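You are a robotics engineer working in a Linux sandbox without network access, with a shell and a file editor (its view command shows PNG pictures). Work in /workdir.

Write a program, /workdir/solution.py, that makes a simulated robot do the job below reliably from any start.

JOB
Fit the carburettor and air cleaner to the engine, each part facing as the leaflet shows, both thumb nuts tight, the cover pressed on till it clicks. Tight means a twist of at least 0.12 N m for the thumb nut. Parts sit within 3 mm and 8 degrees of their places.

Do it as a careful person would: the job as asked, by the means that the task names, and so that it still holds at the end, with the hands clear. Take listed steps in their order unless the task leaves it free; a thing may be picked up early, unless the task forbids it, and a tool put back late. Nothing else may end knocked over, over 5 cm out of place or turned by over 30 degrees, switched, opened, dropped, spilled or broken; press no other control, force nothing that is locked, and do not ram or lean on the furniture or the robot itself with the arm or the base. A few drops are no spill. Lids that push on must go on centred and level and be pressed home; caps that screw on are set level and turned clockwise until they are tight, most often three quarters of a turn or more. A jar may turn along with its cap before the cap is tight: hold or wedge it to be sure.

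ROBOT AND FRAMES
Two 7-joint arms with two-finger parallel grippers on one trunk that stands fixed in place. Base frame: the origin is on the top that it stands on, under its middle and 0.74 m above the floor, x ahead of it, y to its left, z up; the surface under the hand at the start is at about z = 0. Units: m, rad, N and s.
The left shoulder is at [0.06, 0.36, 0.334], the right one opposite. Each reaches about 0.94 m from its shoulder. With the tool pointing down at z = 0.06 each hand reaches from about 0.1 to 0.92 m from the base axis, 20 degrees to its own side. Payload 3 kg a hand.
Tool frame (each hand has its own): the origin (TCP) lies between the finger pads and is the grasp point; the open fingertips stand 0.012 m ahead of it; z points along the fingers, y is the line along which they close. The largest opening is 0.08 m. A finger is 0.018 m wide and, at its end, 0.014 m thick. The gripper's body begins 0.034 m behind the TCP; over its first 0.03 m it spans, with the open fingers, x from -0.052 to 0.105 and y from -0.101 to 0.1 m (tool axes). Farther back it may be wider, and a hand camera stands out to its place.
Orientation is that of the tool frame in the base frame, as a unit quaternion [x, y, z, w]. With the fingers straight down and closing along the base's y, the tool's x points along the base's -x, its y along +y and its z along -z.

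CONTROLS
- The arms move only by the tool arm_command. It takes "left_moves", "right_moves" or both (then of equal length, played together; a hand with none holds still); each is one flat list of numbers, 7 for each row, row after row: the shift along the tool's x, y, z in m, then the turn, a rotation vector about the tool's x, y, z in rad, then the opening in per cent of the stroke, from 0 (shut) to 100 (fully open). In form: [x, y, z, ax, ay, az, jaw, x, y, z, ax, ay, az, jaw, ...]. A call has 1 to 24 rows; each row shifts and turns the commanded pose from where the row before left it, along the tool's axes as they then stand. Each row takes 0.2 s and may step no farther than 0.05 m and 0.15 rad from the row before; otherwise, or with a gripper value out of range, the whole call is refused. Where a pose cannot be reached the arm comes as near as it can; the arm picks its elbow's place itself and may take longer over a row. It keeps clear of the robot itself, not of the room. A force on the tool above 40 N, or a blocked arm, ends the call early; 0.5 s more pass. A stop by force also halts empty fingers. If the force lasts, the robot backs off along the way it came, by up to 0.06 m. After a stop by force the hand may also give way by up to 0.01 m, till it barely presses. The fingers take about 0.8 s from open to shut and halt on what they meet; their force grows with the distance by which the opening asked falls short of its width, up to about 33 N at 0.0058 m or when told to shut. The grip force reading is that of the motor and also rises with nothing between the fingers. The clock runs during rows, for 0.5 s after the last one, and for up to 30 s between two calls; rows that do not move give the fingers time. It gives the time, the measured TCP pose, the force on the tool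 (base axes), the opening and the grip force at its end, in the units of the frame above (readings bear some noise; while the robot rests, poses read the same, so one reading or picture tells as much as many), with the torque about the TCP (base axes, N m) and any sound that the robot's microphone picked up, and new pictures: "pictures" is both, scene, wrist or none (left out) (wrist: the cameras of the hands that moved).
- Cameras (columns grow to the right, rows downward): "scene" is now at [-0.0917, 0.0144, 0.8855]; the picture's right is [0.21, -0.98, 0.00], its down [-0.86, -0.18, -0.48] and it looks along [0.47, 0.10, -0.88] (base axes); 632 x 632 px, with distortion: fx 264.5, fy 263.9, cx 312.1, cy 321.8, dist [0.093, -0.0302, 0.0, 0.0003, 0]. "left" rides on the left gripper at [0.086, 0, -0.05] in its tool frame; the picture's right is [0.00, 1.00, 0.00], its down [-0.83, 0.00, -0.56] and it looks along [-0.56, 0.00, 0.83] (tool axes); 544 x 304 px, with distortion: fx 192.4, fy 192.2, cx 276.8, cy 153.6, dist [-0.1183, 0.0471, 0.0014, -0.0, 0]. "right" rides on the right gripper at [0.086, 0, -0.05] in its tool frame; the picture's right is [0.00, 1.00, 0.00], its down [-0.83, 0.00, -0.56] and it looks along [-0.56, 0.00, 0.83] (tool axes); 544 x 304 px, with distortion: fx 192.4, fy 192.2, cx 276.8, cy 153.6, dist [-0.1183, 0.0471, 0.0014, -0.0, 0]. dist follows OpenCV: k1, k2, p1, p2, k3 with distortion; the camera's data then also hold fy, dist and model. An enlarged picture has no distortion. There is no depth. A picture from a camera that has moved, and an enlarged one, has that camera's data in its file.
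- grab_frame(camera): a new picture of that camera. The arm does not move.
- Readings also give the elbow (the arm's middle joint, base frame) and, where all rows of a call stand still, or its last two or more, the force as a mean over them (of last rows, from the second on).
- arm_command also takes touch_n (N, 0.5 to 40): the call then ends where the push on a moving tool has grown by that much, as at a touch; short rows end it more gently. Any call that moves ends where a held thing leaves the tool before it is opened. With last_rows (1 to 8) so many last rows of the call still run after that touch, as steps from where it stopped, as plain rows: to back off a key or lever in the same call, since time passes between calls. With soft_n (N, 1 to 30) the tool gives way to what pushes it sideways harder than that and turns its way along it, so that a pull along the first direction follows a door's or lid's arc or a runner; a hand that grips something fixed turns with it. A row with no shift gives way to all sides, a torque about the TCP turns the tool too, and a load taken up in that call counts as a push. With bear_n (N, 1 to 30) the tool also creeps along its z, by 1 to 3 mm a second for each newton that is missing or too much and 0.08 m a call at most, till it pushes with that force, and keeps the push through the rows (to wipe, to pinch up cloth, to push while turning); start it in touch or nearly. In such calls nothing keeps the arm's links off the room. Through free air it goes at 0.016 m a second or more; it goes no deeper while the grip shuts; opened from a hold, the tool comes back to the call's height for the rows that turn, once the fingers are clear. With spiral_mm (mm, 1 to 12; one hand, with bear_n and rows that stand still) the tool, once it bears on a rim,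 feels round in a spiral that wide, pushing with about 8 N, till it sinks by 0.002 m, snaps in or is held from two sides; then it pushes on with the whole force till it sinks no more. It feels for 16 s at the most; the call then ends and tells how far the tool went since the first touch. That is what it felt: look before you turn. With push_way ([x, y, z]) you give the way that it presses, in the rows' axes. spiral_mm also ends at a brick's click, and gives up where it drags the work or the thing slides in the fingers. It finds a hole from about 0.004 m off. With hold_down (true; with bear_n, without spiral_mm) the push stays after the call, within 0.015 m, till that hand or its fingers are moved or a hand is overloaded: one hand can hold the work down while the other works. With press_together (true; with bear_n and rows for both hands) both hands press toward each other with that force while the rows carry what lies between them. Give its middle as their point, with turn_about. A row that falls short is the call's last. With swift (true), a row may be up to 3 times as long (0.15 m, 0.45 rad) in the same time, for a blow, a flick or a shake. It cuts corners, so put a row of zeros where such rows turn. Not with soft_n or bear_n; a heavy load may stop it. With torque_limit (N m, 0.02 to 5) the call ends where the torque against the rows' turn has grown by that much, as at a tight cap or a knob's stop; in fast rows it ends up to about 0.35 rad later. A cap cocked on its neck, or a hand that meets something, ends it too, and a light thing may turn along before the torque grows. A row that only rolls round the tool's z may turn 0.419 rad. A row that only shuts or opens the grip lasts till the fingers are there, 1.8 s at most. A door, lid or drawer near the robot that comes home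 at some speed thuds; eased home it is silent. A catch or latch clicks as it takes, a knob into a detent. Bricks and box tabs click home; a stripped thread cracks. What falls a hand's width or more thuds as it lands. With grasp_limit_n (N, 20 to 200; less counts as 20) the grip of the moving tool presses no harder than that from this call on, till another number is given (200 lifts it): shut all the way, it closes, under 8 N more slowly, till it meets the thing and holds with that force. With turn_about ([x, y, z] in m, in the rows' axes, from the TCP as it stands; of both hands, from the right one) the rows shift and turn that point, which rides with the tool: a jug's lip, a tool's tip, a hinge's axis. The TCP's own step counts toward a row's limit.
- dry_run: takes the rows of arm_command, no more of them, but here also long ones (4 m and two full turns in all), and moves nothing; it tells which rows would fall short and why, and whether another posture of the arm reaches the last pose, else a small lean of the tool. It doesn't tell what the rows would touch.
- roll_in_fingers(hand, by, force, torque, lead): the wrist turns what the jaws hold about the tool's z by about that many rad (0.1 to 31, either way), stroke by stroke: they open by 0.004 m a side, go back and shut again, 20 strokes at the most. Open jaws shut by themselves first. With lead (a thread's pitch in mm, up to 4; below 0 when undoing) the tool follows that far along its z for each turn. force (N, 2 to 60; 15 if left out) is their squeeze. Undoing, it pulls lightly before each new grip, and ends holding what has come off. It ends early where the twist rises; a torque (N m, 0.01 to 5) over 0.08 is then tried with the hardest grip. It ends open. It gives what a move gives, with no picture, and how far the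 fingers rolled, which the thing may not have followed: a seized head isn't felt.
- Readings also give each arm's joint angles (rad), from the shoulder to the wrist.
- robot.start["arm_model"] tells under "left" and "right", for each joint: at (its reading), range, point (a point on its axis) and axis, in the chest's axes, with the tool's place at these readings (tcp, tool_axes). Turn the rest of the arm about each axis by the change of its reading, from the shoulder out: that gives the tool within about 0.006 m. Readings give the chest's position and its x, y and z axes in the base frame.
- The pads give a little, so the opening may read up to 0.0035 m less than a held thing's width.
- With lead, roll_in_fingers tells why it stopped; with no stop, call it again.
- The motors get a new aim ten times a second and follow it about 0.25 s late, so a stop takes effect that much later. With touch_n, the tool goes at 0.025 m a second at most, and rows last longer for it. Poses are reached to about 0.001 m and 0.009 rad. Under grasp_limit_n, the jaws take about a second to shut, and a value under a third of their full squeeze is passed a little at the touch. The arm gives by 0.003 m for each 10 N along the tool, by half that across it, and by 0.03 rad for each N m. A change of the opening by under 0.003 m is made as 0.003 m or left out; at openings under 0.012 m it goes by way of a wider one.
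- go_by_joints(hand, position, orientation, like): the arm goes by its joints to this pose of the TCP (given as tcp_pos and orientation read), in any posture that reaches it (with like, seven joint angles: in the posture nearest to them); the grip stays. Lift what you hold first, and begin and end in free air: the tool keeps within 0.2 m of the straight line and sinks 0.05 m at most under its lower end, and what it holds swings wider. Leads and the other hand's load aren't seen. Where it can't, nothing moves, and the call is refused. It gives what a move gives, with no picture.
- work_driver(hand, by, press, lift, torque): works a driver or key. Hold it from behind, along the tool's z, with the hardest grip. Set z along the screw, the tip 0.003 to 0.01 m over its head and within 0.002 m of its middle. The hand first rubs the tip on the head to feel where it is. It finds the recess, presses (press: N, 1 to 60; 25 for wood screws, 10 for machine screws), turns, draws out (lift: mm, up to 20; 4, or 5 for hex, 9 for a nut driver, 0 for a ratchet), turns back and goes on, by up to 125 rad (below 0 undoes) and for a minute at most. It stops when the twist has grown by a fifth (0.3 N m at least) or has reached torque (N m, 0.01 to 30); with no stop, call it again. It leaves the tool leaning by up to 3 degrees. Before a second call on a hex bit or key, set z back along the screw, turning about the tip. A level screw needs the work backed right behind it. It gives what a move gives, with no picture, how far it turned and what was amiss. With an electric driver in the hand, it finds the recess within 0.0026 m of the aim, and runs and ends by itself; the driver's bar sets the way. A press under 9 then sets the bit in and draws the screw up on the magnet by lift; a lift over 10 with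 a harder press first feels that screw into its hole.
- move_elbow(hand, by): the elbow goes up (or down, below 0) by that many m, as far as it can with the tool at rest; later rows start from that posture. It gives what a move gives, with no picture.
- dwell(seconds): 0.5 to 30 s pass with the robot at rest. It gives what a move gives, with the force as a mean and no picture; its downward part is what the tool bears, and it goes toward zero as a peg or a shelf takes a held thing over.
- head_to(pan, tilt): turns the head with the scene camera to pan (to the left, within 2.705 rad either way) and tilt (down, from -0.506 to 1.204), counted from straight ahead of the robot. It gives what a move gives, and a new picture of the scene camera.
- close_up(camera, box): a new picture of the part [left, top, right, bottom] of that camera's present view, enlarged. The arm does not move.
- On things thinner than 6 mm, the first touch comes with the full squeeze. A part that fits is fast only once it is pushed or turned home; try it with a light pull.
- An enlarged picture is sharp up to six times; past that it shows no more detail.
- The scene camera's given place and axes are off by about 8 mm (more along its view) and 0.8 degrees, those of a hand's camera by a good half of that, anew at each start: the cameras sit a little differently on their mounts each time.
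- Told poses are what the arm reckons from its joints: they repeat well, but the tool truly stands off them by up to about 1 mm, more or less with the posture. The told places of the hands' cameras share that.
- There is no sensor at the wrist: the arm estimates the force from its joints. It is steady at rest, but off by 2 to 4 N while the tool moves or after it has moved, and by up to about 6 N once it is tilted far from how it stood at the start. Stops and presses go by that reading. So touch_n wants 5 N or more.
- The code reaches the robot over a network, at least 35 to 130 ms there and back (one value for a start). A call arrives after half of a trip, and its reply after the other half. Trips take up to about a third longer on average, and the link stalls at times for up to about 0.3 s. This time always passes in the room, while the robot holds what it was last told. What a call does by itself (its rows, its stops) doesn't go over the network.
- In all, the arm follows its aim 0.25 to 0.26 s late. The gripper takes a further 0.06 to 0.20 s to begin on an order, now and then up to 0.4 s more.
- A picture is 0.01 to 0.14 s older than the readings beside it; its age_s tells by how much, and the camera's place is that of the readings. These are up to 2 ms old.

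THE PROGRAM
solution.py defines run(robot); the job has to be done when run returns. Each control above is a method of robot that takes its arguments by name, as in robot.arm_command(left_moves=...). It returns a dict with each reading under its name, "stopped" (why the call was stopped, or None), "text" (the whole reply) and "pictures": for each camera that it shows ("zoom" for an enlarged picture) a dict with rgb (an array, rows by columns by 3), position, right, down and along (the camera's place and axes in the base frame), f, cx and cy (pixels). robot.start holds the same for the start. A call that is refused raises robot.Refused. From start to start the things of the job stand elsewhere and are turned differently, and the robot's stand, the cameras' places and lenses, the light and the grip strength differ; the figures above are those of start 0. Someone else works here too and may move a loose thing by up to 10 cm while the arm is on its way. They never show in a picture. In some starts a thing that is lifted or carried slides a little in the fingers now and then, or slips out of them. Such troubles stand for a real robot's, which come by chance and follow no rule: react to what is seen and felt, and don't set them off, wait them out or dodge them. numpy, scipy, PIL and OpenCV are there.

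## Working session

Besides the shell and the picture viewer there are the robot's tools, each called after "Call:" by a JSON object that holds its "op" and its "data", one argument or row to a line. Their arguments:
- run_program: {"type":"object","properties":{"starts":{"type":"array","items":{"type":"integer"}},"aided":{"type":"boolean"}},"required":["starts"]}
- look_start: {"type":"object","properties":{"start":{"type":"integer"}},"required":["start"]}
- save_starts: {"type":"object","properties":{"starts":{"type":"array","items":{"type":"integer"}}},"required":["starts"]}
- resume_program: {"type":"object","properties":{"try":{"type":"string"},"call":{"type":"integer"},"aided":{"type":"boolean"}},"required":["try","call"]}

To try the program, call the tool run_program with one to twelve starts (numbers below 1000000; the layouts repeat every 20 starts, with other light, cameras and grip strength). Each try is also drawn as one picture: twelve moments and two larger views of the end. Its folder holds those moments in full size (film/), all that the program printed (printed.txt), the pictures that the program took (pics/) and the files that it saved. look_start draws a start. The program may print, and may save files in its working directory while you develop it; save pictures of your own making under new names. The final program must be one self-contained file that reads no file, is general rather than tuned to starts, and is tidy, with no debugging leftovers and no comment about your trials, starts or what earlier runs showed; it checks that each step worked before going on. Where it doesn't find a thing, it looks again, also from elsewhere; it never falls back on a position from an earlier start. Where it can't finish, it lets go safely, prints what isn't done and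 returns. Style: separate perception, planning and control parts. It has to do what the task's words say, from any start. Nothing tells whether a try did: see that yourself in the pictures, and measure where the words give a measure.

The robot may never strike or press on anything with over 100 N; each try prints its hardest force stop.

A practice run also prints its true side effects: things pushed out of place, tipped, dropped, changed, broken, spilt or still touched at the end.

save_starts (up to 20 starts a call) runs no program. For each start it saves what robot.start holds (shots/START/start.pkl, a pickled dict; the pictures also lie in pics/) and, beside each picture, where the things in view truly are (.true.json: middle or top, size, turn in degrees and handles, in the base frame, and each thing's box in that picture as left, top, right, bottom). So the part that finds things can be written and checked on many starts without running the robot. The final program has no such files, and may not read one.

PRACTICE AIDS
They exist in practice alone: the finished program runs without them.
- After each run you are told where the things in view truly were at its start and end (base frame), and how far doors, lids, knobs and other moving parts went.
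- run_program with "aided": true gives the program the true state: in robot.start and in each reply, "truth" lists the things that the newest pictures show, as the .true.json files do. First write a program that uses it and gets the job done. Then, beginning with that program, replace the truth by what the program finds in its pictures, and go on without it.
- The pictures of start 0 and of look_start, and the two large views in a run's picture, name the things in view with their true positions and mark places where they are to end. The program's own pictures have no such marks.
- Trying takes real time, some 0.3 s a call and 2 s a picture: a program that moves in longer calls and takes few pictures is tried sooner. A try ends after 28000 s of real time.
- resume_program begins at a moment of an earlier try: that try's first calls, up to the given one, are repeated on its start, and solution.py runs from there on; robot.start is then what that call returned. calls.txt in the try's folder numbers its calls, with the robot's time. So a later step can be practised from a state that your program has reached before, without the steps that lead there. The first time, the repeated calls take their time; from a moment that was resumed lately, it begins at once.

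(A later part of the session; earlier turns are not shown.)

Call:
{"op": "run_program", "data": {
  "starts": [80,81,82,83,84,88,89,90,93,94,95,98],
  "aided": true
}}

```text
start 80: the program ran to its end; ended at 673 s after 453 calls; force stops 1, the hardest at 42 N; side effects: none; picture: runs/021_start80/film.png
truly, at the start (base frame, m): intake gasket middle [0.29, 0.325, 0.02], turned -90.0 degrees; baffle plate middle [0.299, 0.515, 0.031], turned -90.0 degrees; intake gasket middle [0.37, 0.325, 0.02], turned -90.0 degrees; new carburettor middle [0.456, 0.409, 0.027], turned 158.0 degrees; filter base middle [0.437, -0.045, 0.017], turned -90.0 degrees; pleated element middle [0.458, -0.244, 0.026], turned -144.0 degrees; pre-filter sleeve middle [0.288, -0.04, 0.025], turned -90.0 degrees; thumb nut middle [0.206, 0.206, 0.008], turned -90.0 degrees; thumb nut middle [0.185, 0.012, 0.009], turned -80.0 degrees; filter cover middle [0.224, -0.217, 0.035], turned 141.0 degrees; towel middle [0.338, 0.704, 0.022], its own corners [[0.307, 0.786, 0.003], [0.23, 0.709, 0.008], [0.449, 0.648, 0.003], [0.395, 0.774, 0.021]], 25% lying open; intake leaflet middle [0.643, 0.186, 0.133], turned -89.0 degrees; short engine middle [0.375, 0.155, 0.09], turned -90.0 degrees; intake kit board middle [0.375, 0.15, 0.01], turned -90.0 degrees
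truly, at the end (base frame, m): intake gasket middle [0.376, 0.15, 0.118], turned -90.0 degrees; baffle plate middle [0.375, 0.15, 0.128], turned -90.0 degrees; intake gasket middle [0.376, 0.15, 0.099], turned 90.0 degrees; new carburettor middle [0.369, 0.152, 0.136], turned -90.0 degrees; filter base middle [0.376, 0.149, 0.16], turned -90.0 degrees; filter cover middle [0.376, 0.149, 0.185], turned 94.0 degrees; short engine middle [0.375, 0.155, 0.09], turned -90.0 degrees; intake kit board middle [0.375, 0.15, 0.01], turned -90.0 degrees; intake leaflet middle [0.643, 0.186, 0.133], turned -89.0 degrees
insulator block: the insulator block had to be laid out afresh
thumb nut: it lies otherwise than it seemed
thumb nut: the thumb nut had to be laid out afresh
thumb nut: the thumb nut had to be laid out afresh
thumb nut: it lies otherwise than it seemed
The carburettor and the air cleaner are fitted.

start 81: the program ran to its end; ended at 678 s after 488 calls; force stops 1, the hardest at 42 N; side effects: none; picture: runs/021_start81/film.png
truly, at the start (base frame, m): intake gasket middle [0.29, 0.225, 0.02], turned -90.0 degrees; baffle plate middle [0.299, 0.415, 0.031], turned -90.0 degrees; intake gasket middle [0.37, 0.225, 0.02], turned -90.0 degrees; new carburettor middle [0.455, 0.32, 0.027], turned -156.0 degrees; filter base middle [0.437, -0.145, 0.017], turned -90.0 degrees; pleated element middle [0.516, -0.302, 0.026], turned -96.0 degrees; pre-filter sleeve middle [0.288, -0.14, 0.025], turned -90.0 degrees; thumb nut middle [0.382, 0.365, 0.019], turned 5.0 degrees; thumb nut middle [0.185, 0.073, 0.009], turned 144.0 degrees; filter cover middle [0.271, -0.307, 0.038], turned -143.0 degrees; intake leaflet middle [0.645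, 0.05, 0.133], turned -90.0 degrees; short engine middle [0.375, 0.055, 0.09], turned -90.0 degrees; intake kit board middle [0.375, 0.05, 0.01], turned -90.0 degrees
truly, at the end (base frame, m): intake gasket middle [0.376, 0.05, 0.118], turned -90.0 degrees; baffle plate middle [0.374, 0.051, 0.128], turned -90.0 degrees; intake gasket middle [0.375, 0.049, 0.099], turned -90.0 degrees; new carburettor middle [0.369, 0.052, 0.136], turned -90.0 degrees; filter base middle [0.376, 0.049, 0.16], turned -90.0 degrees; pleated element middle [0.376, 0.05, 0.173], turned -46.0 degrees; pre-filter sleeve middle [0.376, 0.049, 0.172], turned -137.0 degrees; thumb nut middle [0.375, 0.072, 0.165], turned -105.0 degrees; filter cover middle [0.376, 0.049, 0.185], turned -96.0 degrees; short engine middle [0.375, 0.055, 0.09], turned -90.0 degrees; intake kit board middle [0.375, 0.05, 0.01], turned -90.0 degrees; intake leaflet middle [0.645, 0.05, 0.133], turned -90.0 degrees; towel middle [0.338, 0.604, 0.022], its own corners [[0.307, 0.686, 0.003], [0.23, 0.609, 0.008], [0.449, 0.548, 0.003], [0.395, 0.674, 0.021]], 25% lying open
filter base: the engine was not where it had been
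filter base: it is no longer where it was
filter base: the engine was not where it had been
filter base: the engine was not where it had been
The carburettor and the air cleaner are fitted.

start 82: the program ran to its end; ended at 572 s after 415 calls; force stops 1, the hardest at 40 N; side effects: none; picture: runs/021_start82/film.png
truly, at the start (base frame, m): intake gasket middle [0.29, 0.225, 0.02], turned -90.0 degrees; insulator block middle [0.217, 0.388, 0.015], turned 115.0 degrees; baffle plate middle [0.299, 0.415, 0.031], turned -90.0 degrees; intake gasket middle [0.37, 0.225, 0.02], turned -90.0 degrees; new carburettor middle [0.428, 0.365, 0.027], turned 95.0 degrees; filter base middle [0.437, -0.145, 0.017], turned -90.0 degrees; pleated element middle [0.462, -0.328, 0.026], turned 109.0 degrees; pre-filter sleeve middle [0.233, -0.131, 0.025], turned 93.0 degrees; thumb nut middle [0.286, 0.106, 0.019], turned -172.0 degrees; thumb nut middle [0.229, -0.039, 0.019], turned -91.0 degrees; filter cover middle [0.254, -0.317, 0.037], turned 65.0 degrees; intake leaflet middle [0.648, 0.048, 0.133], turned -92.0 degrees; short engine middle [0.375, 0.055, 0.09], turned -90.0 degrees; intake kit board middle [0.375, 0.05, 0.01], turned -90.0 degrees
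truly, at the end (base frame, m): new carburettor middle [0.369, 0.052, 0.136], turned -90.0 degrees; filter base middle [0.376, 0.049, 0.16], turned -89.0 degrees; pleated element middle [0.376, 0.049, 0.173], turned 152.0 degrees; pre-filter sleeve middle [0.375, 0.049, 0.172], turned 48.0 degrees; thumb nut middle [0.375, 0.028, 0.165], turned -98.0 degrees; thumb nut middle [0.375, 0.072, 0.165], turned -109.0 degrees; filter cover middle [0.256, -0.316, 0.037], turned 65.0 degrees; intake kit board middle [0.375, 0.05, 0.01], turned -90.0 degrees; short engine middle [0.375, 0.055, 0.09], turned -90.0 degrees
insulator block: the insulator block had to be laid out afresh
filter cover: the arm fell short
filter cover: the arm fell short
filter cover: the arm fell short
filter cover: the arm fell short
filter cover: the arm fell short
filter cover: the arm fell short
filter cover: the arm fell short
filter cover: the arm fell short
filter cover: the arm fell short
filter cover: the arm fell short
filter cover: the arm fell short
filter cover: the arm fell short
While clearing the hand: the arm fell short.
While clearing the hand: the arm fell short.
While clearing the hand: the arm fell short.
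Stopped: too many setbacks with the filter cover. Not fitted: filter cover.

start 83: the program ran to its end; ended at 627 s after 488 calls; force stops 1, the hardest at 40 N; side effects: none; picture: runs/021_start83/film.png
truly, at the start (base frame, m): intake gasket middle [0.29, 0.225, 0.02], turned -90.0 degrees; insulator block middle [0.195, 0.28, 0.013], turned -2.0 degrees; baffle plate middle [0.299, 0.415, 0.031], turned -90.0 degrees; intake gasket middle [0.37, 0.225, 0.02], turned -90.0 degrees; new carburettor middle [0.421, 0.385, 0.027], turned 103.0 degrees; filter base middle [0.437, -0.145, 0.017], turned -90.0 degrees; pleated element middle [0.466, -0.354, 0.026], turned 103.0 degrees; pre-filter sleeve middle [0.288, -0.14, 0.025], turned -90.0 degrees; thumb nut middle [0.262, 0.11, 0.019], turned -90.0 degrees; thumb nut middle [0.201, -0.115, 0.009], turned -100.0 degrees; filter cover middle [0.295, -0.314, 0.038], turned -165.0 degrees; intake leaflet middle [0.646, 0.049, 0.133], turned -89.0 degrees; short engine middle [0.375, 0.055, 0.09], turned -90.0 degrees; intake kit board middle [0.375, 0.05, 0.01], turned -90.0 degrees
truly, at the end (base frame, m): intake gasket middle [0.374, 0.05, 0.099], turned -90.0 degrees; new carburettor middle [0.369, 0.053, 0.136], turned -90.0 degrees; filter base middle [0.374, 0.05, 0.16], turned -89.0 degrees; pleated element middle [0.375, 0.051, 0.173], turned 144.0 degrees; pre-filter sleeve middle [0.374, 0.05, 0.172], turned -132.0 degrees; filter cover middle [0.374, 0.05, 0.185], turned -76.0 degrees; short engine middle [0.375, 0.055, 0.09], turned -90.0 degrees; intake kit board middle [0.375, 0.05, 0.01], turned -90.0 degrees; intake leaflet middle [0.646, 0.049, 0.133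], turned -89.0 degrees; towel middle [0.338, 0.604, 0.022], its own corners [[0.307, 0.686, 0.003], [0.23, 0.609, 0.008], [0.449, 0.548, 0.003], [0.395, 0.674, 0.021]], 25% lying open
insulator block: it does not find its place
insulator block: it does not find its place
insulator block: it needs a fresh grip
insulator block: it lies otherwise than it seemed
filter base: it is no longer where it was
The carburettor and the air cleaner are fitted.

start 84: the program ran to its end; ended at 522 s after 387 calls; force stops 1, the hardest at 42 N; side effects: none; picture: runs/021_start84/film.png
truly, at the start (base frame, m): intake gasket middle [0.29, 0.125, 0.02], turned -90.0 degrees; insulator block middle [0.22, 0.259, 0.016], turned -110.0 degrees; baffle plate middle [0.299, 0.315, 0.031], turned -90.0 degrees; intake gasket middle [0.37, 0.125, 0.02], turned -90.0 degrees; new carburettor middle [0.441, 0.238, 0.027], turned 149.0 degrees; filter base middle [0.437, -0.245, 0.017], turned -90.0 degrees; pleated element middle [0.471, -0.375, 0.026], turned 74.0 degrees; pre-filter sleeve middle [0.288, -0.24, 0.025], turned -90.0 degrees; thumb nut middle [0.33, 0.256, 0.019], turned 81.0 degrees; thumb nut middle [0.174, -0.205, 0.009], turned -173.0 degrees; filter cover middle [0.259, -0.398, 0.038], turned -136.0 degrees; intake leaflet middle [0.643, -0.029, 0.133], turned -91.0 degrees; short engine middle [0.375, -0.045, 0.09], turned -90.0 degrees
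truly, at the end (base frame, m): new carburettor middle [0.369, -0.048, 0.136], turned -90.0 degrees; filter base middle [0.375, -0.05, 0.16], turned -89.0 degrees; filter cover middle [0.375, -0.05, 0.185], turned -94.0 degrees; short engine middle [0.375, -0.045, 0.09], turned -90.0 degrees; intake kit board middle [0.375, -0.05, 0.01], turned -90.0 degrees; intake leaflet middle [0.643, -0.029, 0.133], turned -91.0 degrees; towel middle [0.338, 0.504, 0.022], its own corners [[0.307, 0.586, 0.003], [0.23, 0.509, 0.008], [0.449, 0.448, 0.003], [0.395, 0.574, 0.021]], 25% lying open
filter element: it is not in the fingers as it should be
The carburettor and the air cleaner are fitted.

start 88: the program ran to its end; ended at 717 s after 535 calls; force stops 0; side effects: none; picture: runs/021_start88/film.png
truly, at the start (base frame, m): intake gasket middle [0.29, 0.225, 0.02], turned -90.0 degrees; insulator block middle [0.212, 0.394, 0.015], turned 47.0 degrees; baffle plate middle [0.299, 0.415, 0.031], turned -90.0 degrees; intake gasket middle [0.37, 0.225, 0.02], turned -90.0 degrees; new carburettor middle [0.475, 0.379, 0.027], turned 83.0 degrees; filter base middle [0.437, -0.145, 0.017], turned -90.0 degrees; pleated element middle [0.509, -0.349, 0.024], turned 54.0 degrees; pre-filter sleeve middle [0.288, -0.14, 0.025], turned -90.0 degrees; thumb nut middle [0.41, 0.362, 0.019], turned -158.0 degrees; thumb nut middle [0.208, 0.064, 0.009], turned 29.0 degrees; filter cover middle [0.257, -0.322, 0.037], turned 150.0 degrees; intake leaflet middle [0.641, 0.075, 0.133], turned -91.0 degrees; short engine middle [0.375, 0.055, 0.09], turned -90.0 degrees; intake kit board middle [0.375, 0.05, 0.01], turned -90.0 degrees; towel middle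 [0.338, 0.604, 0.022], its own corners [[0.307, 0.686, 0.003], [0.23, 0.609, 0.008], [0.449, 0.548, 0.003], [0.395, 0.674, 0.021]], 25% lying open
truly, at the end (base frame, m): intake gasket middle [0.376, 0.05, 0.099], turned -90.0 degrees; new carburettor middle [0.369, 0.052, 0.136], turned -90.0 degrees; filter base middle [0.376, 0.05, 0.16], turned -90.0 degrees; thumb nut middle [0.375, 0.072, 0.165], turned 139.0 degrees; filter cover middle [0.376, 0.05, 0.185], turned 53.0 degrees; short engine middle [0.375, 0.055, 0.09], turned -90.0 degrees; intake kit board middle [0.375, 0.05, 0.01], turned -90.0 degrees; intake leaflet middle [0.641, 0.075, 0.133], turned -91.0 degrees
insulator block: it does not find its place
insulator block: it does not find its place
insulator block: it needs a fresh grip
insulator block: it lies otherwise than it seemed
filter base: stopped in row 4 (right hand): the held thing left the tool
filter base: stopped in row 4 (right hand): the held thing left the tool
filter base: stopped in row 1 (right hand): the held thing left the tool
The carburettor and the air cleaner are fitted.

start 89: the program ran to its end; ended at 594 s after 399 calls; force stops 1, the hardest at 46 N; side effects: none; picture: runs/021_start89/film.png
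truly, at the start (base frame, m): intake gasket middle [0.29, 0.225, 0.02], turned -90.0 degrees; insulator block middle [0.214, 0.257, 0.015], turned -21.0 degrees; baffle plate middle [0.299, 0.415, 0.031], turned -90.0 degrees; intake gasket middle [0.37, 0.225, 0.02], turned -90.0 degrees; new carburettor middle [0.48, 0.317, 0.027], turned 7.0 degrees; filter base middle [0.437, -0.145, 0.017], turned -90.0 degrees; pleated element middle [0.521, -0.345, 0.023], turned -138.0 degrees; pre-filter sleeve middle [0.288, -0.14, 0.025], turned -90.0 degrees; thumb nut middle [0.234, 0.151, 0.019], turned -140.0 degrees; thumb nut middle [0.205, 0.017, 0.009], turned 17.0 degrees; filter cover middle [0.236, -0.322, 0.036], turned -93.0 degrees; intake leaflet middle [0.648, 0.045, 0.133], turned -90.0 degrees
truly, at the end (base frame, m): new carburettor middle [0.369, 0.053, 0.136], turned -90.0 degrees; filter base middle [0.376, 0.05, 0.16], turned -90.0 degrees; filter cover middle [0.376, 0.05, 0.185], turned -7.0 degrees; short engine middle [0.375, 0.055, 0.09], turned -90.0 degrees; intake kit board middle [0.375, 0.05, 0.01], turned -90.0 degrees; intake leaflet middle [0.648, 0.045, 0.133], turned -90.0 degrees; towel middle [0.338, 0.604, 0.022], its own corners [[0.307, 0.686, 0.003], [0.23, 0.609, 0.008], [0.449, 0.548, 0.003], [0.395, 0.674, 0.021]], 25% lying open
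thumb nut: it lies otherwise than it seemed
thumb nut: it lies otherwise than it seemed
thumb nut: it is no longer where it was
The carburettor and the air cleaner are fitted.

start 90: the program ran to its end; ended at 561 s after 396 calls; force stops 1, the hardest at 45 N; side effects: none; picture: runs/021_start90/film.png
truly, at the start (base frame, m): intake gasket middle [0.29, 0.325, 0.02], turned -90.0 degrees; insulator block middle [0.247, 0.443, 0.018], turned -173.0 degrees; baffle plate middle [0.299, 0.515, 0.031], turned -90.0 degrees; intake gasket middle [0.37, 0.325, 0.02], turned -90.0 degrees; new carburettor middle [0.444, 0.398, 0.027], turned 71.0 degrees; filter base middle [0.457, -0.045, 0.017], turned 1.0 degrees; pleated element middle [0.457, -0.217, 0.026], turned -147.0 degrees; pre-filter sleeve middle [0.288, -0.04, 0.025], turned -90.0 degrees; thumb nut middle [0.272, 0.252, 0.019], turned -76.0 degrees; thumb nut middle [0.27, 0.16, 0.019], turned -115.0 degrees; filter cover middle [0.195, -0.211, 0.034], turned 136.0 degrees; short engine middle [0.375, 0.155, 0.09], turned -90.0 degrees; intake leaflet middle [0.645, 0.227, 0.133], turned -90.0 degrees; intake kit board middle [0.375, 0.15, 0.01], turned -90.0 degrees
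truly, at the end (base frame, m): intake gasket middle [0.375, 0.15, 0.118], turned -90.0 degrees; insulator block middle [0.375, 0.15, 0.108], turned 90.0 degrees; baffle plate middle [0.374, 0.15, 0.128], turned -90.0 degrees; intake gasket middle [0.375, 0.15, 0.099], turned 90.0 degrees; new carburettor middle [0.369, 0.152, 0.136], turned -90.0 degrees; filter base middle [0.375, 0.15, 0.16], turned 91.0 degrees; pleated element middle [0.376, 0.15, 0.173], turned -145.0 degrees; pre-filter sleeve middle [0.376, 0.15, 0.172], turned -87.0 degrees; thumb nut middle [0.375, 0.172, 0.165], turned -5.0 degrees; thumb nut middle [0.375, 0.128, 0.165], turned -37.0 degrees; filter cover middle [0.375, 0.15, 0.185], turned 102.0 degrees; short engine middle [0.375, 0.155, 0.09], turned -90.0 degrees; intake kit board middle [0.375, 0.15, 0.01], turned -90.0 degrees; intake leaflet middle [0.645, 0.227, 0.133], turned -90.0 degrees
pre-filter sleeve: it is no longer where it was
The carburettor and the air cleaner are fitted.

start 93: the program ran to its end; ended at 586 s after 417 calls; force stops 1, the hardest at 43 N; side effects: none; picture: runs/021_start93/film.png
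truly, at the start (base frame, m): intake gasket middle [0.29, 0.225, 0.02], turned -90.0 degrees; insulator block middle [0.209, 0.316, 0.014], turned -43.0 degrees; baffle plate middle [0.299, 0.415, 0.031], turned -90.0 degrees; intake gasket middle [0.37, 0.225, 0.02], turned -90.0 degrees; new carburettor middle [0.427, 0.361, 0.027], turned -44.0 degrees; filter base middle [0.437, -0.145, 0.017], turned -90.0 degrees; pleated element middle [0.469, -0.331, 0.026], turned -60.0 degrees; pre-filter sleeve middle [0.278, -0.132, 0.025], turned 16.0 degrees; thumb nut middle [0.247, 0.145, 0.019], turned -126.0 degrees; thumb nut middle [0.236, 0.041, 0.019], turned -146.0 degrees; filter cover middle [0.268, -0.366, 0.035], turned 31.0 degrees; intake leaflet middle [0.647, 0.017, 0.133], turned -90.0 degrees; short engine middle [0.375, 0.055, 0.09], turned -90.0 degrees; intake kit board middle [0.375, 0.05, 0.01], turned -90.0 degrees
truly, at the end (base frame, m): intake gasket middle [0.375, 0.05, 0.099], turned -90.0 degrees; baffle plate middle [0.375, 0.05, 0.128], turned -91.0 degrees; intake gasket middle [0.375, 0.05, 0.118], turned -91.0 degrees; new carburettor middle [0.369, 0.052, 0.136], turned -91.0 degrees; filter base middle [0.375, 0.05, 0.16], turned -90.0 degrees; pleated element middle [0.375, 0.05, 0.173], turned -16.0 degrees; pre-filter sleeve middle [0.375, 0.05, 0.172], turned -29.0 degrees; filter cover middle [0.375, 0.05, 0.185], turned 123.0 degrees; short engine middle [0.375, 0.055, 0.09], turned -90.0 degrees; intake kit board middle [0.375, 0.05, 0.01], turned -90.0 degrees; intake leaflet middle [0.647, 0.017, 0.133], turned -90.0 degrees; towel middle [0.338, 0.604, 0.022], its own corners [[0.307, 0.686, 0.003], [0.23, 0.609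, 0.008], [0.449, 0.548, 0.003], [0.395, 0.674, 0.021]], 25% lying open
filter base: it is not in the fingers as it should be
filter base: it is not in the fingers as it should be
filter base: stopped in row 12 (right hand): the held thing left the tool
filter base: it is no longer where it was
The carburettor and the air cleaner are fitted.

start 94: the program ran to its end; ended at 547 s after 399 calls; force stops 1, the hardest at 41 N; side effects: none; picture: runs/021_start94/film.png
truly, at the start (base frame, m): intake gasket middle [0.29, 0.225, 0.02], turned -90.0 degrees; insulator block middle [0.214, 0.399, 0.014], turned -78.0 degrees; baffle plate middle [0.299, 0.415, 0.031], turned -90.0 degrees; intake gasket middle [0.37, 0.225, 0.02], turned -90.0 degrees; new carburettor middle [0.475, 0.357, 0.027], turned -40.0 degrees; filter base middle [0.437, -0.145, 0.017], turned -90.0 degrees; pleated element middle [0.521, -0.294, 0.026], turned 57.0 degrees; pre-filter sleeve middle [0.288, -0.14, 0.025], turned -90.0 degrees; thumb nut middle [0.253, 0.131, 0.019], turned 75.0 degrees; thumb nut middle [0.167, -0.121, 0.009], turned 9.0 degrees; filter cover middle [0.293, -0.377, 0.036], turned -16.0 degrees; intake leaflet middle [0.64, 0.069, 0.133], turned -89.0 degrees; short engine middle [0.375, 0.055, 0.09], turned -90.0 degrees; intake kit board middle [0.375, 0.05, 0.01], turned -90.0 degrees
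truly, at the end (base frame, m): intake gasket middle [0.375, 0.051, 0.099], turned -90.0 degrees; new carburettor middle [0.368, 0.053, 0.136], turned -90.0 degrees; filter base middle [0.375, 0.051, 0.16], turned -90.0 degrees; pleated element middle [0.375, 0.051, 0.173], turned 98.0 degrees; filter cover middle [0.375, 0.051, 0.185], turned 70.0 degrees; short engine middle [0.375, 0.055, 0.09], turned -90.0 degrees; intake kit board middle [0.375, 0.05, 0.01], turned -90.0 degrees; intake leaflet middle [0.642, 0.067, 0.133], turned -90.0 degrees; towel middle [0.338, 0.604, 0.022], its own corners [[0.307, 0.686, 0.003], [0.23, 0.609, 0.008], [0.449, 0.548, 0.003], [0.395, 0.674, 0.021]], 25% lying open
insulator block: the insulator block had to be laid out afresh
The carburettor and the air cleaner are fitted.

start 95: the program ran to its end; ended at 694 s after 504 calls; force stops 1, the hardest at 43 N; side effects: none; picture: runs/021_start95/film.png
truly, at the start (base frame, m): intake gasket middle [0.29, 0.225, 0.02], turned -90.0 degrees; insulator block middle [0.259, 0.327, 0.018], turned 37.0 degrees; baffle plate middle [0.299, 0.415, 0.031], turned -90.0 degrees; intake gasket middle [0.37, 0.225, 0.02], turned -90.0 degrees; new carburettor middle [0.488, 0.348, 0.027], turned -156.0 degrees; filter base middle [0.437, -0.145, 0.017], turned -90.0 degrees; pleated element middle [0.463, -0.307, 0.026], turned -172.0 degrees; pre-filter sleeve middle [0.288, -0.14, 0.025], turned -90.0 degrees; thumb nut middle [0.366, 0.37, 0.019], turned 46.0 degrees; thumb nut middle [0.247, 0.028, 0.019], turned -79.0 degrees; filter cover middle [0.238, -0.366, 0.034], turned 91.0 degrees; intake leaflet middle [0.64, 0.034, 0.133], turned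 -91.0 degrees; short engine middle [0.375, 0.055, 0.09], turned -90.0 degrees; towel middle [0.338, 0.604, 0.022], its own corners [[0.307, 0.686, 0.003], [0.23, 0.609, 0.008], [0.449, 0.548, 0.003], [0.395, 0.674, 0.021]], 25% lying open; intake kit board middle [0.375, 0.05, 0.01], turned -90.0 degrees
truly, at the end (base frame, m): baffle plate middle [0.374, 0.05, 0.128], turned -90.0 degrees; intake gasket middle [0.375, 0.051, 0.118], turned -90.0 degrees; new carburettor middle [0.369, 0.053, 0.136], turned -90.0 degrees; filter base middle [0.375, 0.05, 0.16], turned -90.0 degrees; thumb nut middle [0.375, 0.072, 0.165], turned -47.0 degrees; filter cover middle [0.375, 0.05, 0.185], turned -132.0 degrees; short engine middle [0.375, 0.055, 0.09], turned -90.0 degrees; intake kit board middle [0.375, 0.05, 0.01], turned -90.0 degrees; intake leaflet middle [0.64, 0.034, 0.133], turned -91.0 degrees; towel middle [0.338, 0.604, 0.022], its own corners [[0.307, 0.686, 0.003], [0.23, 0.609, 0.008], [0.449, 0.548, 0.003], [0.395, 0.674, 0.021]], 25% lying open
carburettor: it is no longer where it was
filter cover: the arm fell short
filter cover: the arm fell short
filter cover: the arm fell short
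filter cover: the arm fell short
filter cover: the arm fell short
filter cover: the arm fell short
filter cover: the arm fell short
filter cover: the arm fell short
filter cover: the arm fell short
filter cover: the arm fell short
The carburettor and the air cleaner are fitted.

start 98: the program ran to its end; ended at 564 s after 410 calls; force stops 0; side effects: none; picture: runs/021_start98/film.png
truly, at the start (base frame, m): intake gasket middle [0.29, 0.225, 0.02], turned -90.0 degrees; insulator block middle [0.216, 0.177, 0.015], turned -107.0 degrees; baffle plate middle [0.299, 0.415, 0.031], turned -90.0 degrees; intake gasket middle [0.37, 0.225, 0.02], turned -90.0 degrees; new carburettor middle [0.46, 0.28, 0.027], turned -33.0 degrees; filter base middle [0.437, -0.145, 0.017], turned -90.0 degrees; pleated element middle [0.532, -0.318, 0.025], turned -80.0 degrees; pre-filter sleeve middle [0.288, -0.14, 0.025], turned -90.0 degrees; thumb nut middle [0.28, 0.132, 0.019], turned -107.0 degrees; thumb nut middle [0.274, 0.044, 0.019], turned 93.0 degrees; filter cover middle [0.242, -0.34, 0.035], turned -19.0 degrees; intake leaflet middle [0.647, 0.031, 0.133], turned -90.0 degrees
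truly, at the end (base frame, m): intake gasket middle [0.375, 0.05, 0.099], turned -90.0 degrees; new carburettor middle [0.368, 0.053, 0.136], turned -90.0 degrees; filter base middle [0.375, 0.05, 0.16], turned -91.0 degrees; filter cover middle [0.375, 0.05, 0.185], turned -151.0 degrees; short engine middle [0.375, 0.055, 0.09], turned -90.0 degrees; intake kit board middle [0.375, 0.05, 0.01], turned -90.0 degrees; intake leaflet middle [0.647, 0.031, 0.133], turned -90.0 degrees
filter cover: the arm fell short
The carburettor and the air cleaner are fitted.
```

```bash
cd /workdir; for s in 82 95 98; do echo == $s; grep -n "===== filter cover" runs/021_start$s/log.txt; awk '/===== filter cover/{p=1} p' runs/021_start$s/log.txt | sed 's/  */ /g' | cut -c1-420 | head -14; done; grep -c NONE /tmp/mc1.txt; wc -l /tmp/mc1.txt; grep NONE /tmp/mc1.txt
```

```text
== 82
438: 525.4 ===== filter cover cpu 19.6 real 1335
 525.4 ===== filter cover cpu 19.6 real 1335
 525.4 PLAN filter cover left angle 0 relpitch 22 tilt 13 cost 2.49 [ 1.4 0.5 -0.4 1.5 0.4 1.1 1.6]
 529.5 #376 r go_ 0 p [ 299.7 -660.4 380.1] F [-0.7 -0.1 0.2] w 14.4 g 0 q [-0.9 -0.5 0. 2.5 0. 1.2 -0. ] stops so far: 1, the hardest at 40 N
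 534.0 #377 l go_ 0 p [ 329.4 -285.7 299.8] F [0.7 0. 2.2] w 25.5 g 0 q [ 1.4 0.5 -0.3 1.5 0.4 1.1 1.6] stops so far: 1, the hardest at 40 N
 536.9 #379 l arm 5 p [ 266.5 -303.2 144.6] F [ 1.1 -0.1 1.2] w 50.5 g 0 q [ 0.8 0.7 0.5 1.7 -0.2 0.7 2. ] stops so far: 1, the hardest at 40 N
 536.9 v123 pick track filter cover sup 0.99 col 0.99 [ 253.4 -318. 37.8] tilt 8.7 yaw 11.9 ERR [-0.6 -1. 0.8] true tilt 9 yaw 65.0
 540.0 #381 l arm 12 {'touch_n': 11.0} p [ 256.1 -315.3 91.3] F [-0.3 0. 1.3] w 50.5 g 0 q [ 0.8 0.8 0.5 1.7 -0.2 0.7 2.1] stops so far: 1, the hardest at 40 N
 540.0 v124 pick track filter cover sup 0.96 col 0.85 [ 253.4 -318.2 37.6] tilt 8.6 yaw 12.2 ERR [-0.6 -1.2 0.6] true tilt 9 yaw 65.0
 540.0 v124 <genexpr> refine filter cover sup 0.96 col 0.85 [ 253.4 -318.1 37.7] tilt 8.7 yaw 12.7 ERR [-0.6 -1.1 0.7] true tilt 9 yaw 65.0
 540.0 v124 <genexpr> refine filter cover sup 0.96 col 0.85 [ 253.4 -318.1 37.7] tilt 8.7 yaw 12.5 ERR [-0.6 -1.1 0.7] true tilt 9 yaw 65.0
 540.0 v124 pick settle filter cover sup 0.96 col 0.85 [ 253.4 -318.1 37.7] tilt 8.7 yaw 12.5 ERR [-0.6 -1.1 0.7] true tilt 9 yaw 65.0
 541.1 #383 l arm 2 p [ 254.8 -316. 85.9] F [-0.5 -1.1 2. ] w 50.5 g 0 q [ 0.9 0.8 0.4 1.7 -0.2 0.6 2. ] stops so far: 1, the hardest at 40 N
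 542.5 #384 l arm 4 {'touch_n': 7.0} p [ 251.4 -319.7 67.3] F [ 0.1 -0.7 3.1] w 50.5 g 0 q [ 1. 0.8 0.4 1.6 -0.1 0.6 2. ] stops so far: 1, the hardest at 40 N
 543.9 #385 l arm 2 {'grasp_limit_n': 200} p [ 251.5 -319.7 67.2] F [-0.7 -0.6 3. ] w 35.0 g 39 q [ 0.9 0.8 0.4 1.6 -0.1 0.6 2. ] stops so far: 1, the hardest at 40 N
== 95
439: 533.4 ===== filter cover cpu 21.7 real 1431
 533.4 ===== filter cover cpu 21.7 real 1431
 533.4 PLAN filter cover right angle 0 relpitch 32 tilt 27 cost 2.53 [ 1.4 -0.8 -1.1 2.4 -0.6 1.7 0.2]
 536.5 #380 r go_ 0 p [ 389.7 -346.6 299.6] F [-0.3 -0.9 1.2] w 14.1 g 0 q [ 1.4 -0.8 -1.1 2.4 -0.6 1.7 0.2] 
 538.4 #382 r arm 5 p [ 273.2 -351.9 136.7] F [-2.4 -1.1 0.5] w 51.0 g 0 q [ 1.2 -0.9 -1.3 2.9 -0.9 1.4 0.3] 
 538.4 v132 pick track filter cover sup 1.00 col 1.00 [ 238.4 -366. 34.6] tilt 5.5 yaw -2.2 ERR [ 0.4 -0. 0.6] true tilt 6 yaw 91.0
 542.0 #384 r arm 12 {'touch_n': 11.0} p [ 250.6 -362.5 88.3] F [-1.1 -0.8 -0.8] w 51.0 g 0 q [ 1.1 -0.5 -1.3 3. -0.8 1. 0.2] 
 542.0 v133 pick track filter cover sup 0.91 col 0.96 [ 238.7 -366.1 34.4] tilt 5.6 yaw -3.0 ERR [ 0.7 -0.1 0.4] true tilt 6 yaw 91.0
 542.0 v133 <genexpr> refine filter cover sup 0.91 col 0.96 [ 238.5 -366.1 34.5] tilt 5.6 yaw -3.0 ERR [ 0.5 -0.1 0.5] true tilt 6 yaw 91.0
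 542.0 v133 <genexpr> refine filter cover sup 0.91 col 0.97 [ 238.5 -366.1 34.5] tilt 5.6 yaw -2.8 ERR [ 0.5 -0.1 0.5] true tilt 6 yaw 91.0
 542.0 v133 pick settle filter cover sup 0.91 col 0.97 [ 238.5 -366.1 34.5] tilt 5.6 yaw -2.8 ERR [ 0.5 -0.1 0.5] true tilt 6 yaw 91.0
 543.3 #386 r arm 2 p [ 248.6 -363.1 83.7] F [-1.3 -0.8 -0.8] w 51.0 g 0 q [ 1.1 -0.4 -1.3 3. -0.8 0.9 0.2] 
 544.3 #387 r arm 5 {'touch_n': 7.0} p [ 246.1 -364.1 80.1] F [-0.5 0. -1.5] w 51.0 g 0 q [ 1.1 -0.4 -1.3 3. -0.8 0.9 0.2] right hand out of reach, approached as far as the arm can: row 2 (row 2: the arm would meet the robot's body; short by 0.004 m and 0.0 rad)
 544.3 PRINT filter cover: the arm fell short
 545.7 #388 r arm 4 p [ 273.5 -351.9 137.1] F [-1.5 0.2 -1.9] w 51.0 g 0 q [ 1. -0.6 -1.1 3. -0.7 1.2 0.2] 
== 98
438: 509.9 ===== filter cover cpu 18.4 real 1611
 509.9 ===== filter cover cpu 18.4 real 1611
 509.9 PLAN filter cover right angle 0 relpitch 32 tilt 26 cost 2.56 [ 1.4 -0.8 -1.1 2.4 -0.6 1.7 0.3]
 513.0 #375 r go_ 0 p [ 386.5 -309.2 299.7] F [0.5 0. 1.1] w 0.0 g 10 q [ 1.4 -0.8 -1.1 2.4 -0.5 1.7 0.3] 
 514.6 #377 r arm 5 p [ 275.5 -326. 137.9] F [ 0. -0.5 1. ] w 50.9 g 0 q [ 1.3 -0.8 -1.3 2.9 -0.8 1.3 0.4] 
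 514.6 v122 pick track filter cover sup 1.00 col 0.99 [ 241.8 -340.1 35.1] tilt 6.8 yaw -4.6 ERR [-0.2 -0.1 0.1] true tilt 7 yaw -19.0
 518.0 #379 r arm 12 {'touch_n': 11.0} p [ 252.5 -337. 89.5] F [ 1. 0.6 -0.1] w 50.9 g 0 q [ 1.2 -0.5 -1.3 3. -0.8 1. 0.3] 
 518.0 v123 pick track filter cover sup 0.94 col 0.84 [ 241.9 -340.2 35. ] tilt 6.7 yaw -4.4 ERR [-0.1 -0.2 -0. ] true tilt 7 yaw -19.0
 518.0 v123 <genexpr> refine filter cover sup 0.94 col 0.84 [ 241.9 -340.1 35. ] tilt 6.7 yaw -4.6 ERR [-0.1 -0.1 0. ] true tilt 7 yaw -19.0
 518.0 v123 <genexpr> refine filter cover sup 0.93 col 0.84 [ 241.9 -340.1 35. ] tilt 6.7 yaw -4.6 ERR [-0.1 -0.1 0. ] true tilt 7 yaw -19.0
 518.0 v123 pick settle filter cover sup 0.94 col 0.84 [ 241.9 -340.1 35. ] tilt 6.7 yaw -4.6 ERR [-0.1 -0.1 0. ] true tilt 7 yaw -19.0
 519.1 #381 r arm 2 p [ 250.8 -337.6 84.4] F [-0.1 -0.7 0.4] w 50.9 g 0 q [ 1.3 -0.5 -1.3 3. -0.8 0.9 0.3] 
 520.1 #382 r arm 5 {'touch_n': 7.0} p [ 249.3 -338.5 80.7] F [ 0.3 -0.6 -0.7] w 50.9 g 0 q [ 1.3 -0.4 -1.3 3. -0.8 0.9 0.3] right hand out of reach, approached as far as the arm can: row 2 (row 2: the arm would meet the robot's body; short by 0.004 m and 0.0 rad)
 520.1 PRINT filter cover: the arm fell short
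 521.6 #383 r arm 4 p [ 275.9 -326.5 138.2] F [-0.8 -0.9 -1. ] w 50.9 g 0 q [ 1.1 -0.6 -1.1 2.9 -0.7 1.2 0.3] 
40
500 /tmp/mc1.txt
gasket             L16 at   98 -104 gap 10 yaw  -70 tilt   0  0.3s NONE
thumb nut          L9 at -108   69 gap  6 yaw  -15 tilt  90  0.6s NONE
thumb nut          L13 at   45  -93 gap 25 yaw  -24 tilt  90  0.5s NONE
baffle plate       L0 at  -98 -112 gap 16 yaw   10 tilt   0  1.0s NONE
thumb nut          L12 at   97    4 gap  3 yaw   63 tilt  90  0.6s NONE
thumb nut          L18 at -135    6 gap  9 yaw  121 tilt  90  0.6s NONE
gasket             L8 at  145  -10 gap 24 yaw -171 tilt   0  0.3s NONE
thumb nut          L2 at -114  -60 gap  7 yaw -153 tilt  90  1.5s NONE
thumb nut          L4 at -118    1 gap  5 yaw  -54 tilt  90  0.6s NONE
thumb nut          L16 at -120  -61 gap  6 yaw  151 tilt  90  0.6s NONE
thumb nut          L17 at  -47  -93 gap 12 yaw  122 tilt  90  0.6s NONE
thumb nut          L9 at   95   76 gap  1 yaw  -82 tilt  90  0.6s NONE
gasket             L14 at -132  -27 gap  2 yaw  130 tilt   0  0.2s NONE
thumb nut          L4 at  110  -91 gap 25 yaw  143 tilt  90  0.7s NONE
thumb nut          L3 at  -17   92 gap  9 yaw    8 tilt  90  0.6s NONE
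thumb nut          L7 at  -39   75 gap  2 yaw -136 tilt   0  2.8s NONE
thumb nut          L7 at   42  -95 gap 23 yaw  -75 tilt  90  1.8s NONE
thumb nut          L7 at  111  -33 gap  7 yaw  -25 tilt  90  0.6s NONE
thumb nut          L0 at  -77  -88 gap  7 yaw  128 tilt  90  1.2s NONE
gasket             L7 at  120  112 gap 26 yaw   46 tilt   0  0.4s NONE
thumb nut          L9 at  115  -80 gap 26 yaw   26 tilt  90  0.8s NONE
thumb nut          L17 at  -35   93 gap 20 yaw -108 tilt  90  1.8s NONE
thumb nut          L2 at    7  -78 gap  5 yaw  -86 tilt  90  1.6s NONE
thumb nut          L8 at   -5   94 gap 15 yaw  -64 tilt  90  0.6s NONE
thumb nut          L15 at  110   -2 gap  8 yaw  -15 tilt  90  0.6s NONE
gasket             L13 at  -83  -96 gap  8 yaw   40 tilt   0  0.2s NONE
gasket             L1 at  111   12 gap  2 yaw -104 tilt   0  0.2s NONE
gasket             L9 at  111    1 gap  2 yaw -104 tilt   0  0.3s NONE
thumb nut          L5 at   62 -107 gap 28 yaw  116 tilt  90  0.6s NONE
thumb nut          L17 at   80   69 gap  1 yaw -160 tilt  90  0.6s NONE
thumb nut          L1 at  100  -17 gap  5 yaw  132 tilt  90  0.6s NONE
thumb nut          L0 at  -25   72 gap  6 yaw -175 tilt  90  0.6s NONE
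thumb nut          L0 at   56   94 gap 10 yaw  -15 tilt  90  1.7s NONE
thumb nut          L7 at  -39   99 gap 29 yaw -146 tilt  90  1.7s NONE
thumb nut          L2 at   28   86 gap  6 yaw  -63 tilt  90  0.6s NONE
thumb nut          L3 at  112  -56 gap 14 yaw  171 tilt  90  0.6s NONE
thumb nut          L3 at   26   93 gap 13 yaw   59 tilt  90  0.6s NONE
thumb nut          L8 at  100  -67 gap  4 yaw  138 tilt  90  0.6s NONE
thumb nut          L16 at   45   96 gap 21 yaw  -84 tilt  90  0.9s NONE
thumb nut          L18 at  110  -57 gap  2 yaw  -80 tilt  90  0.6s NONE
```

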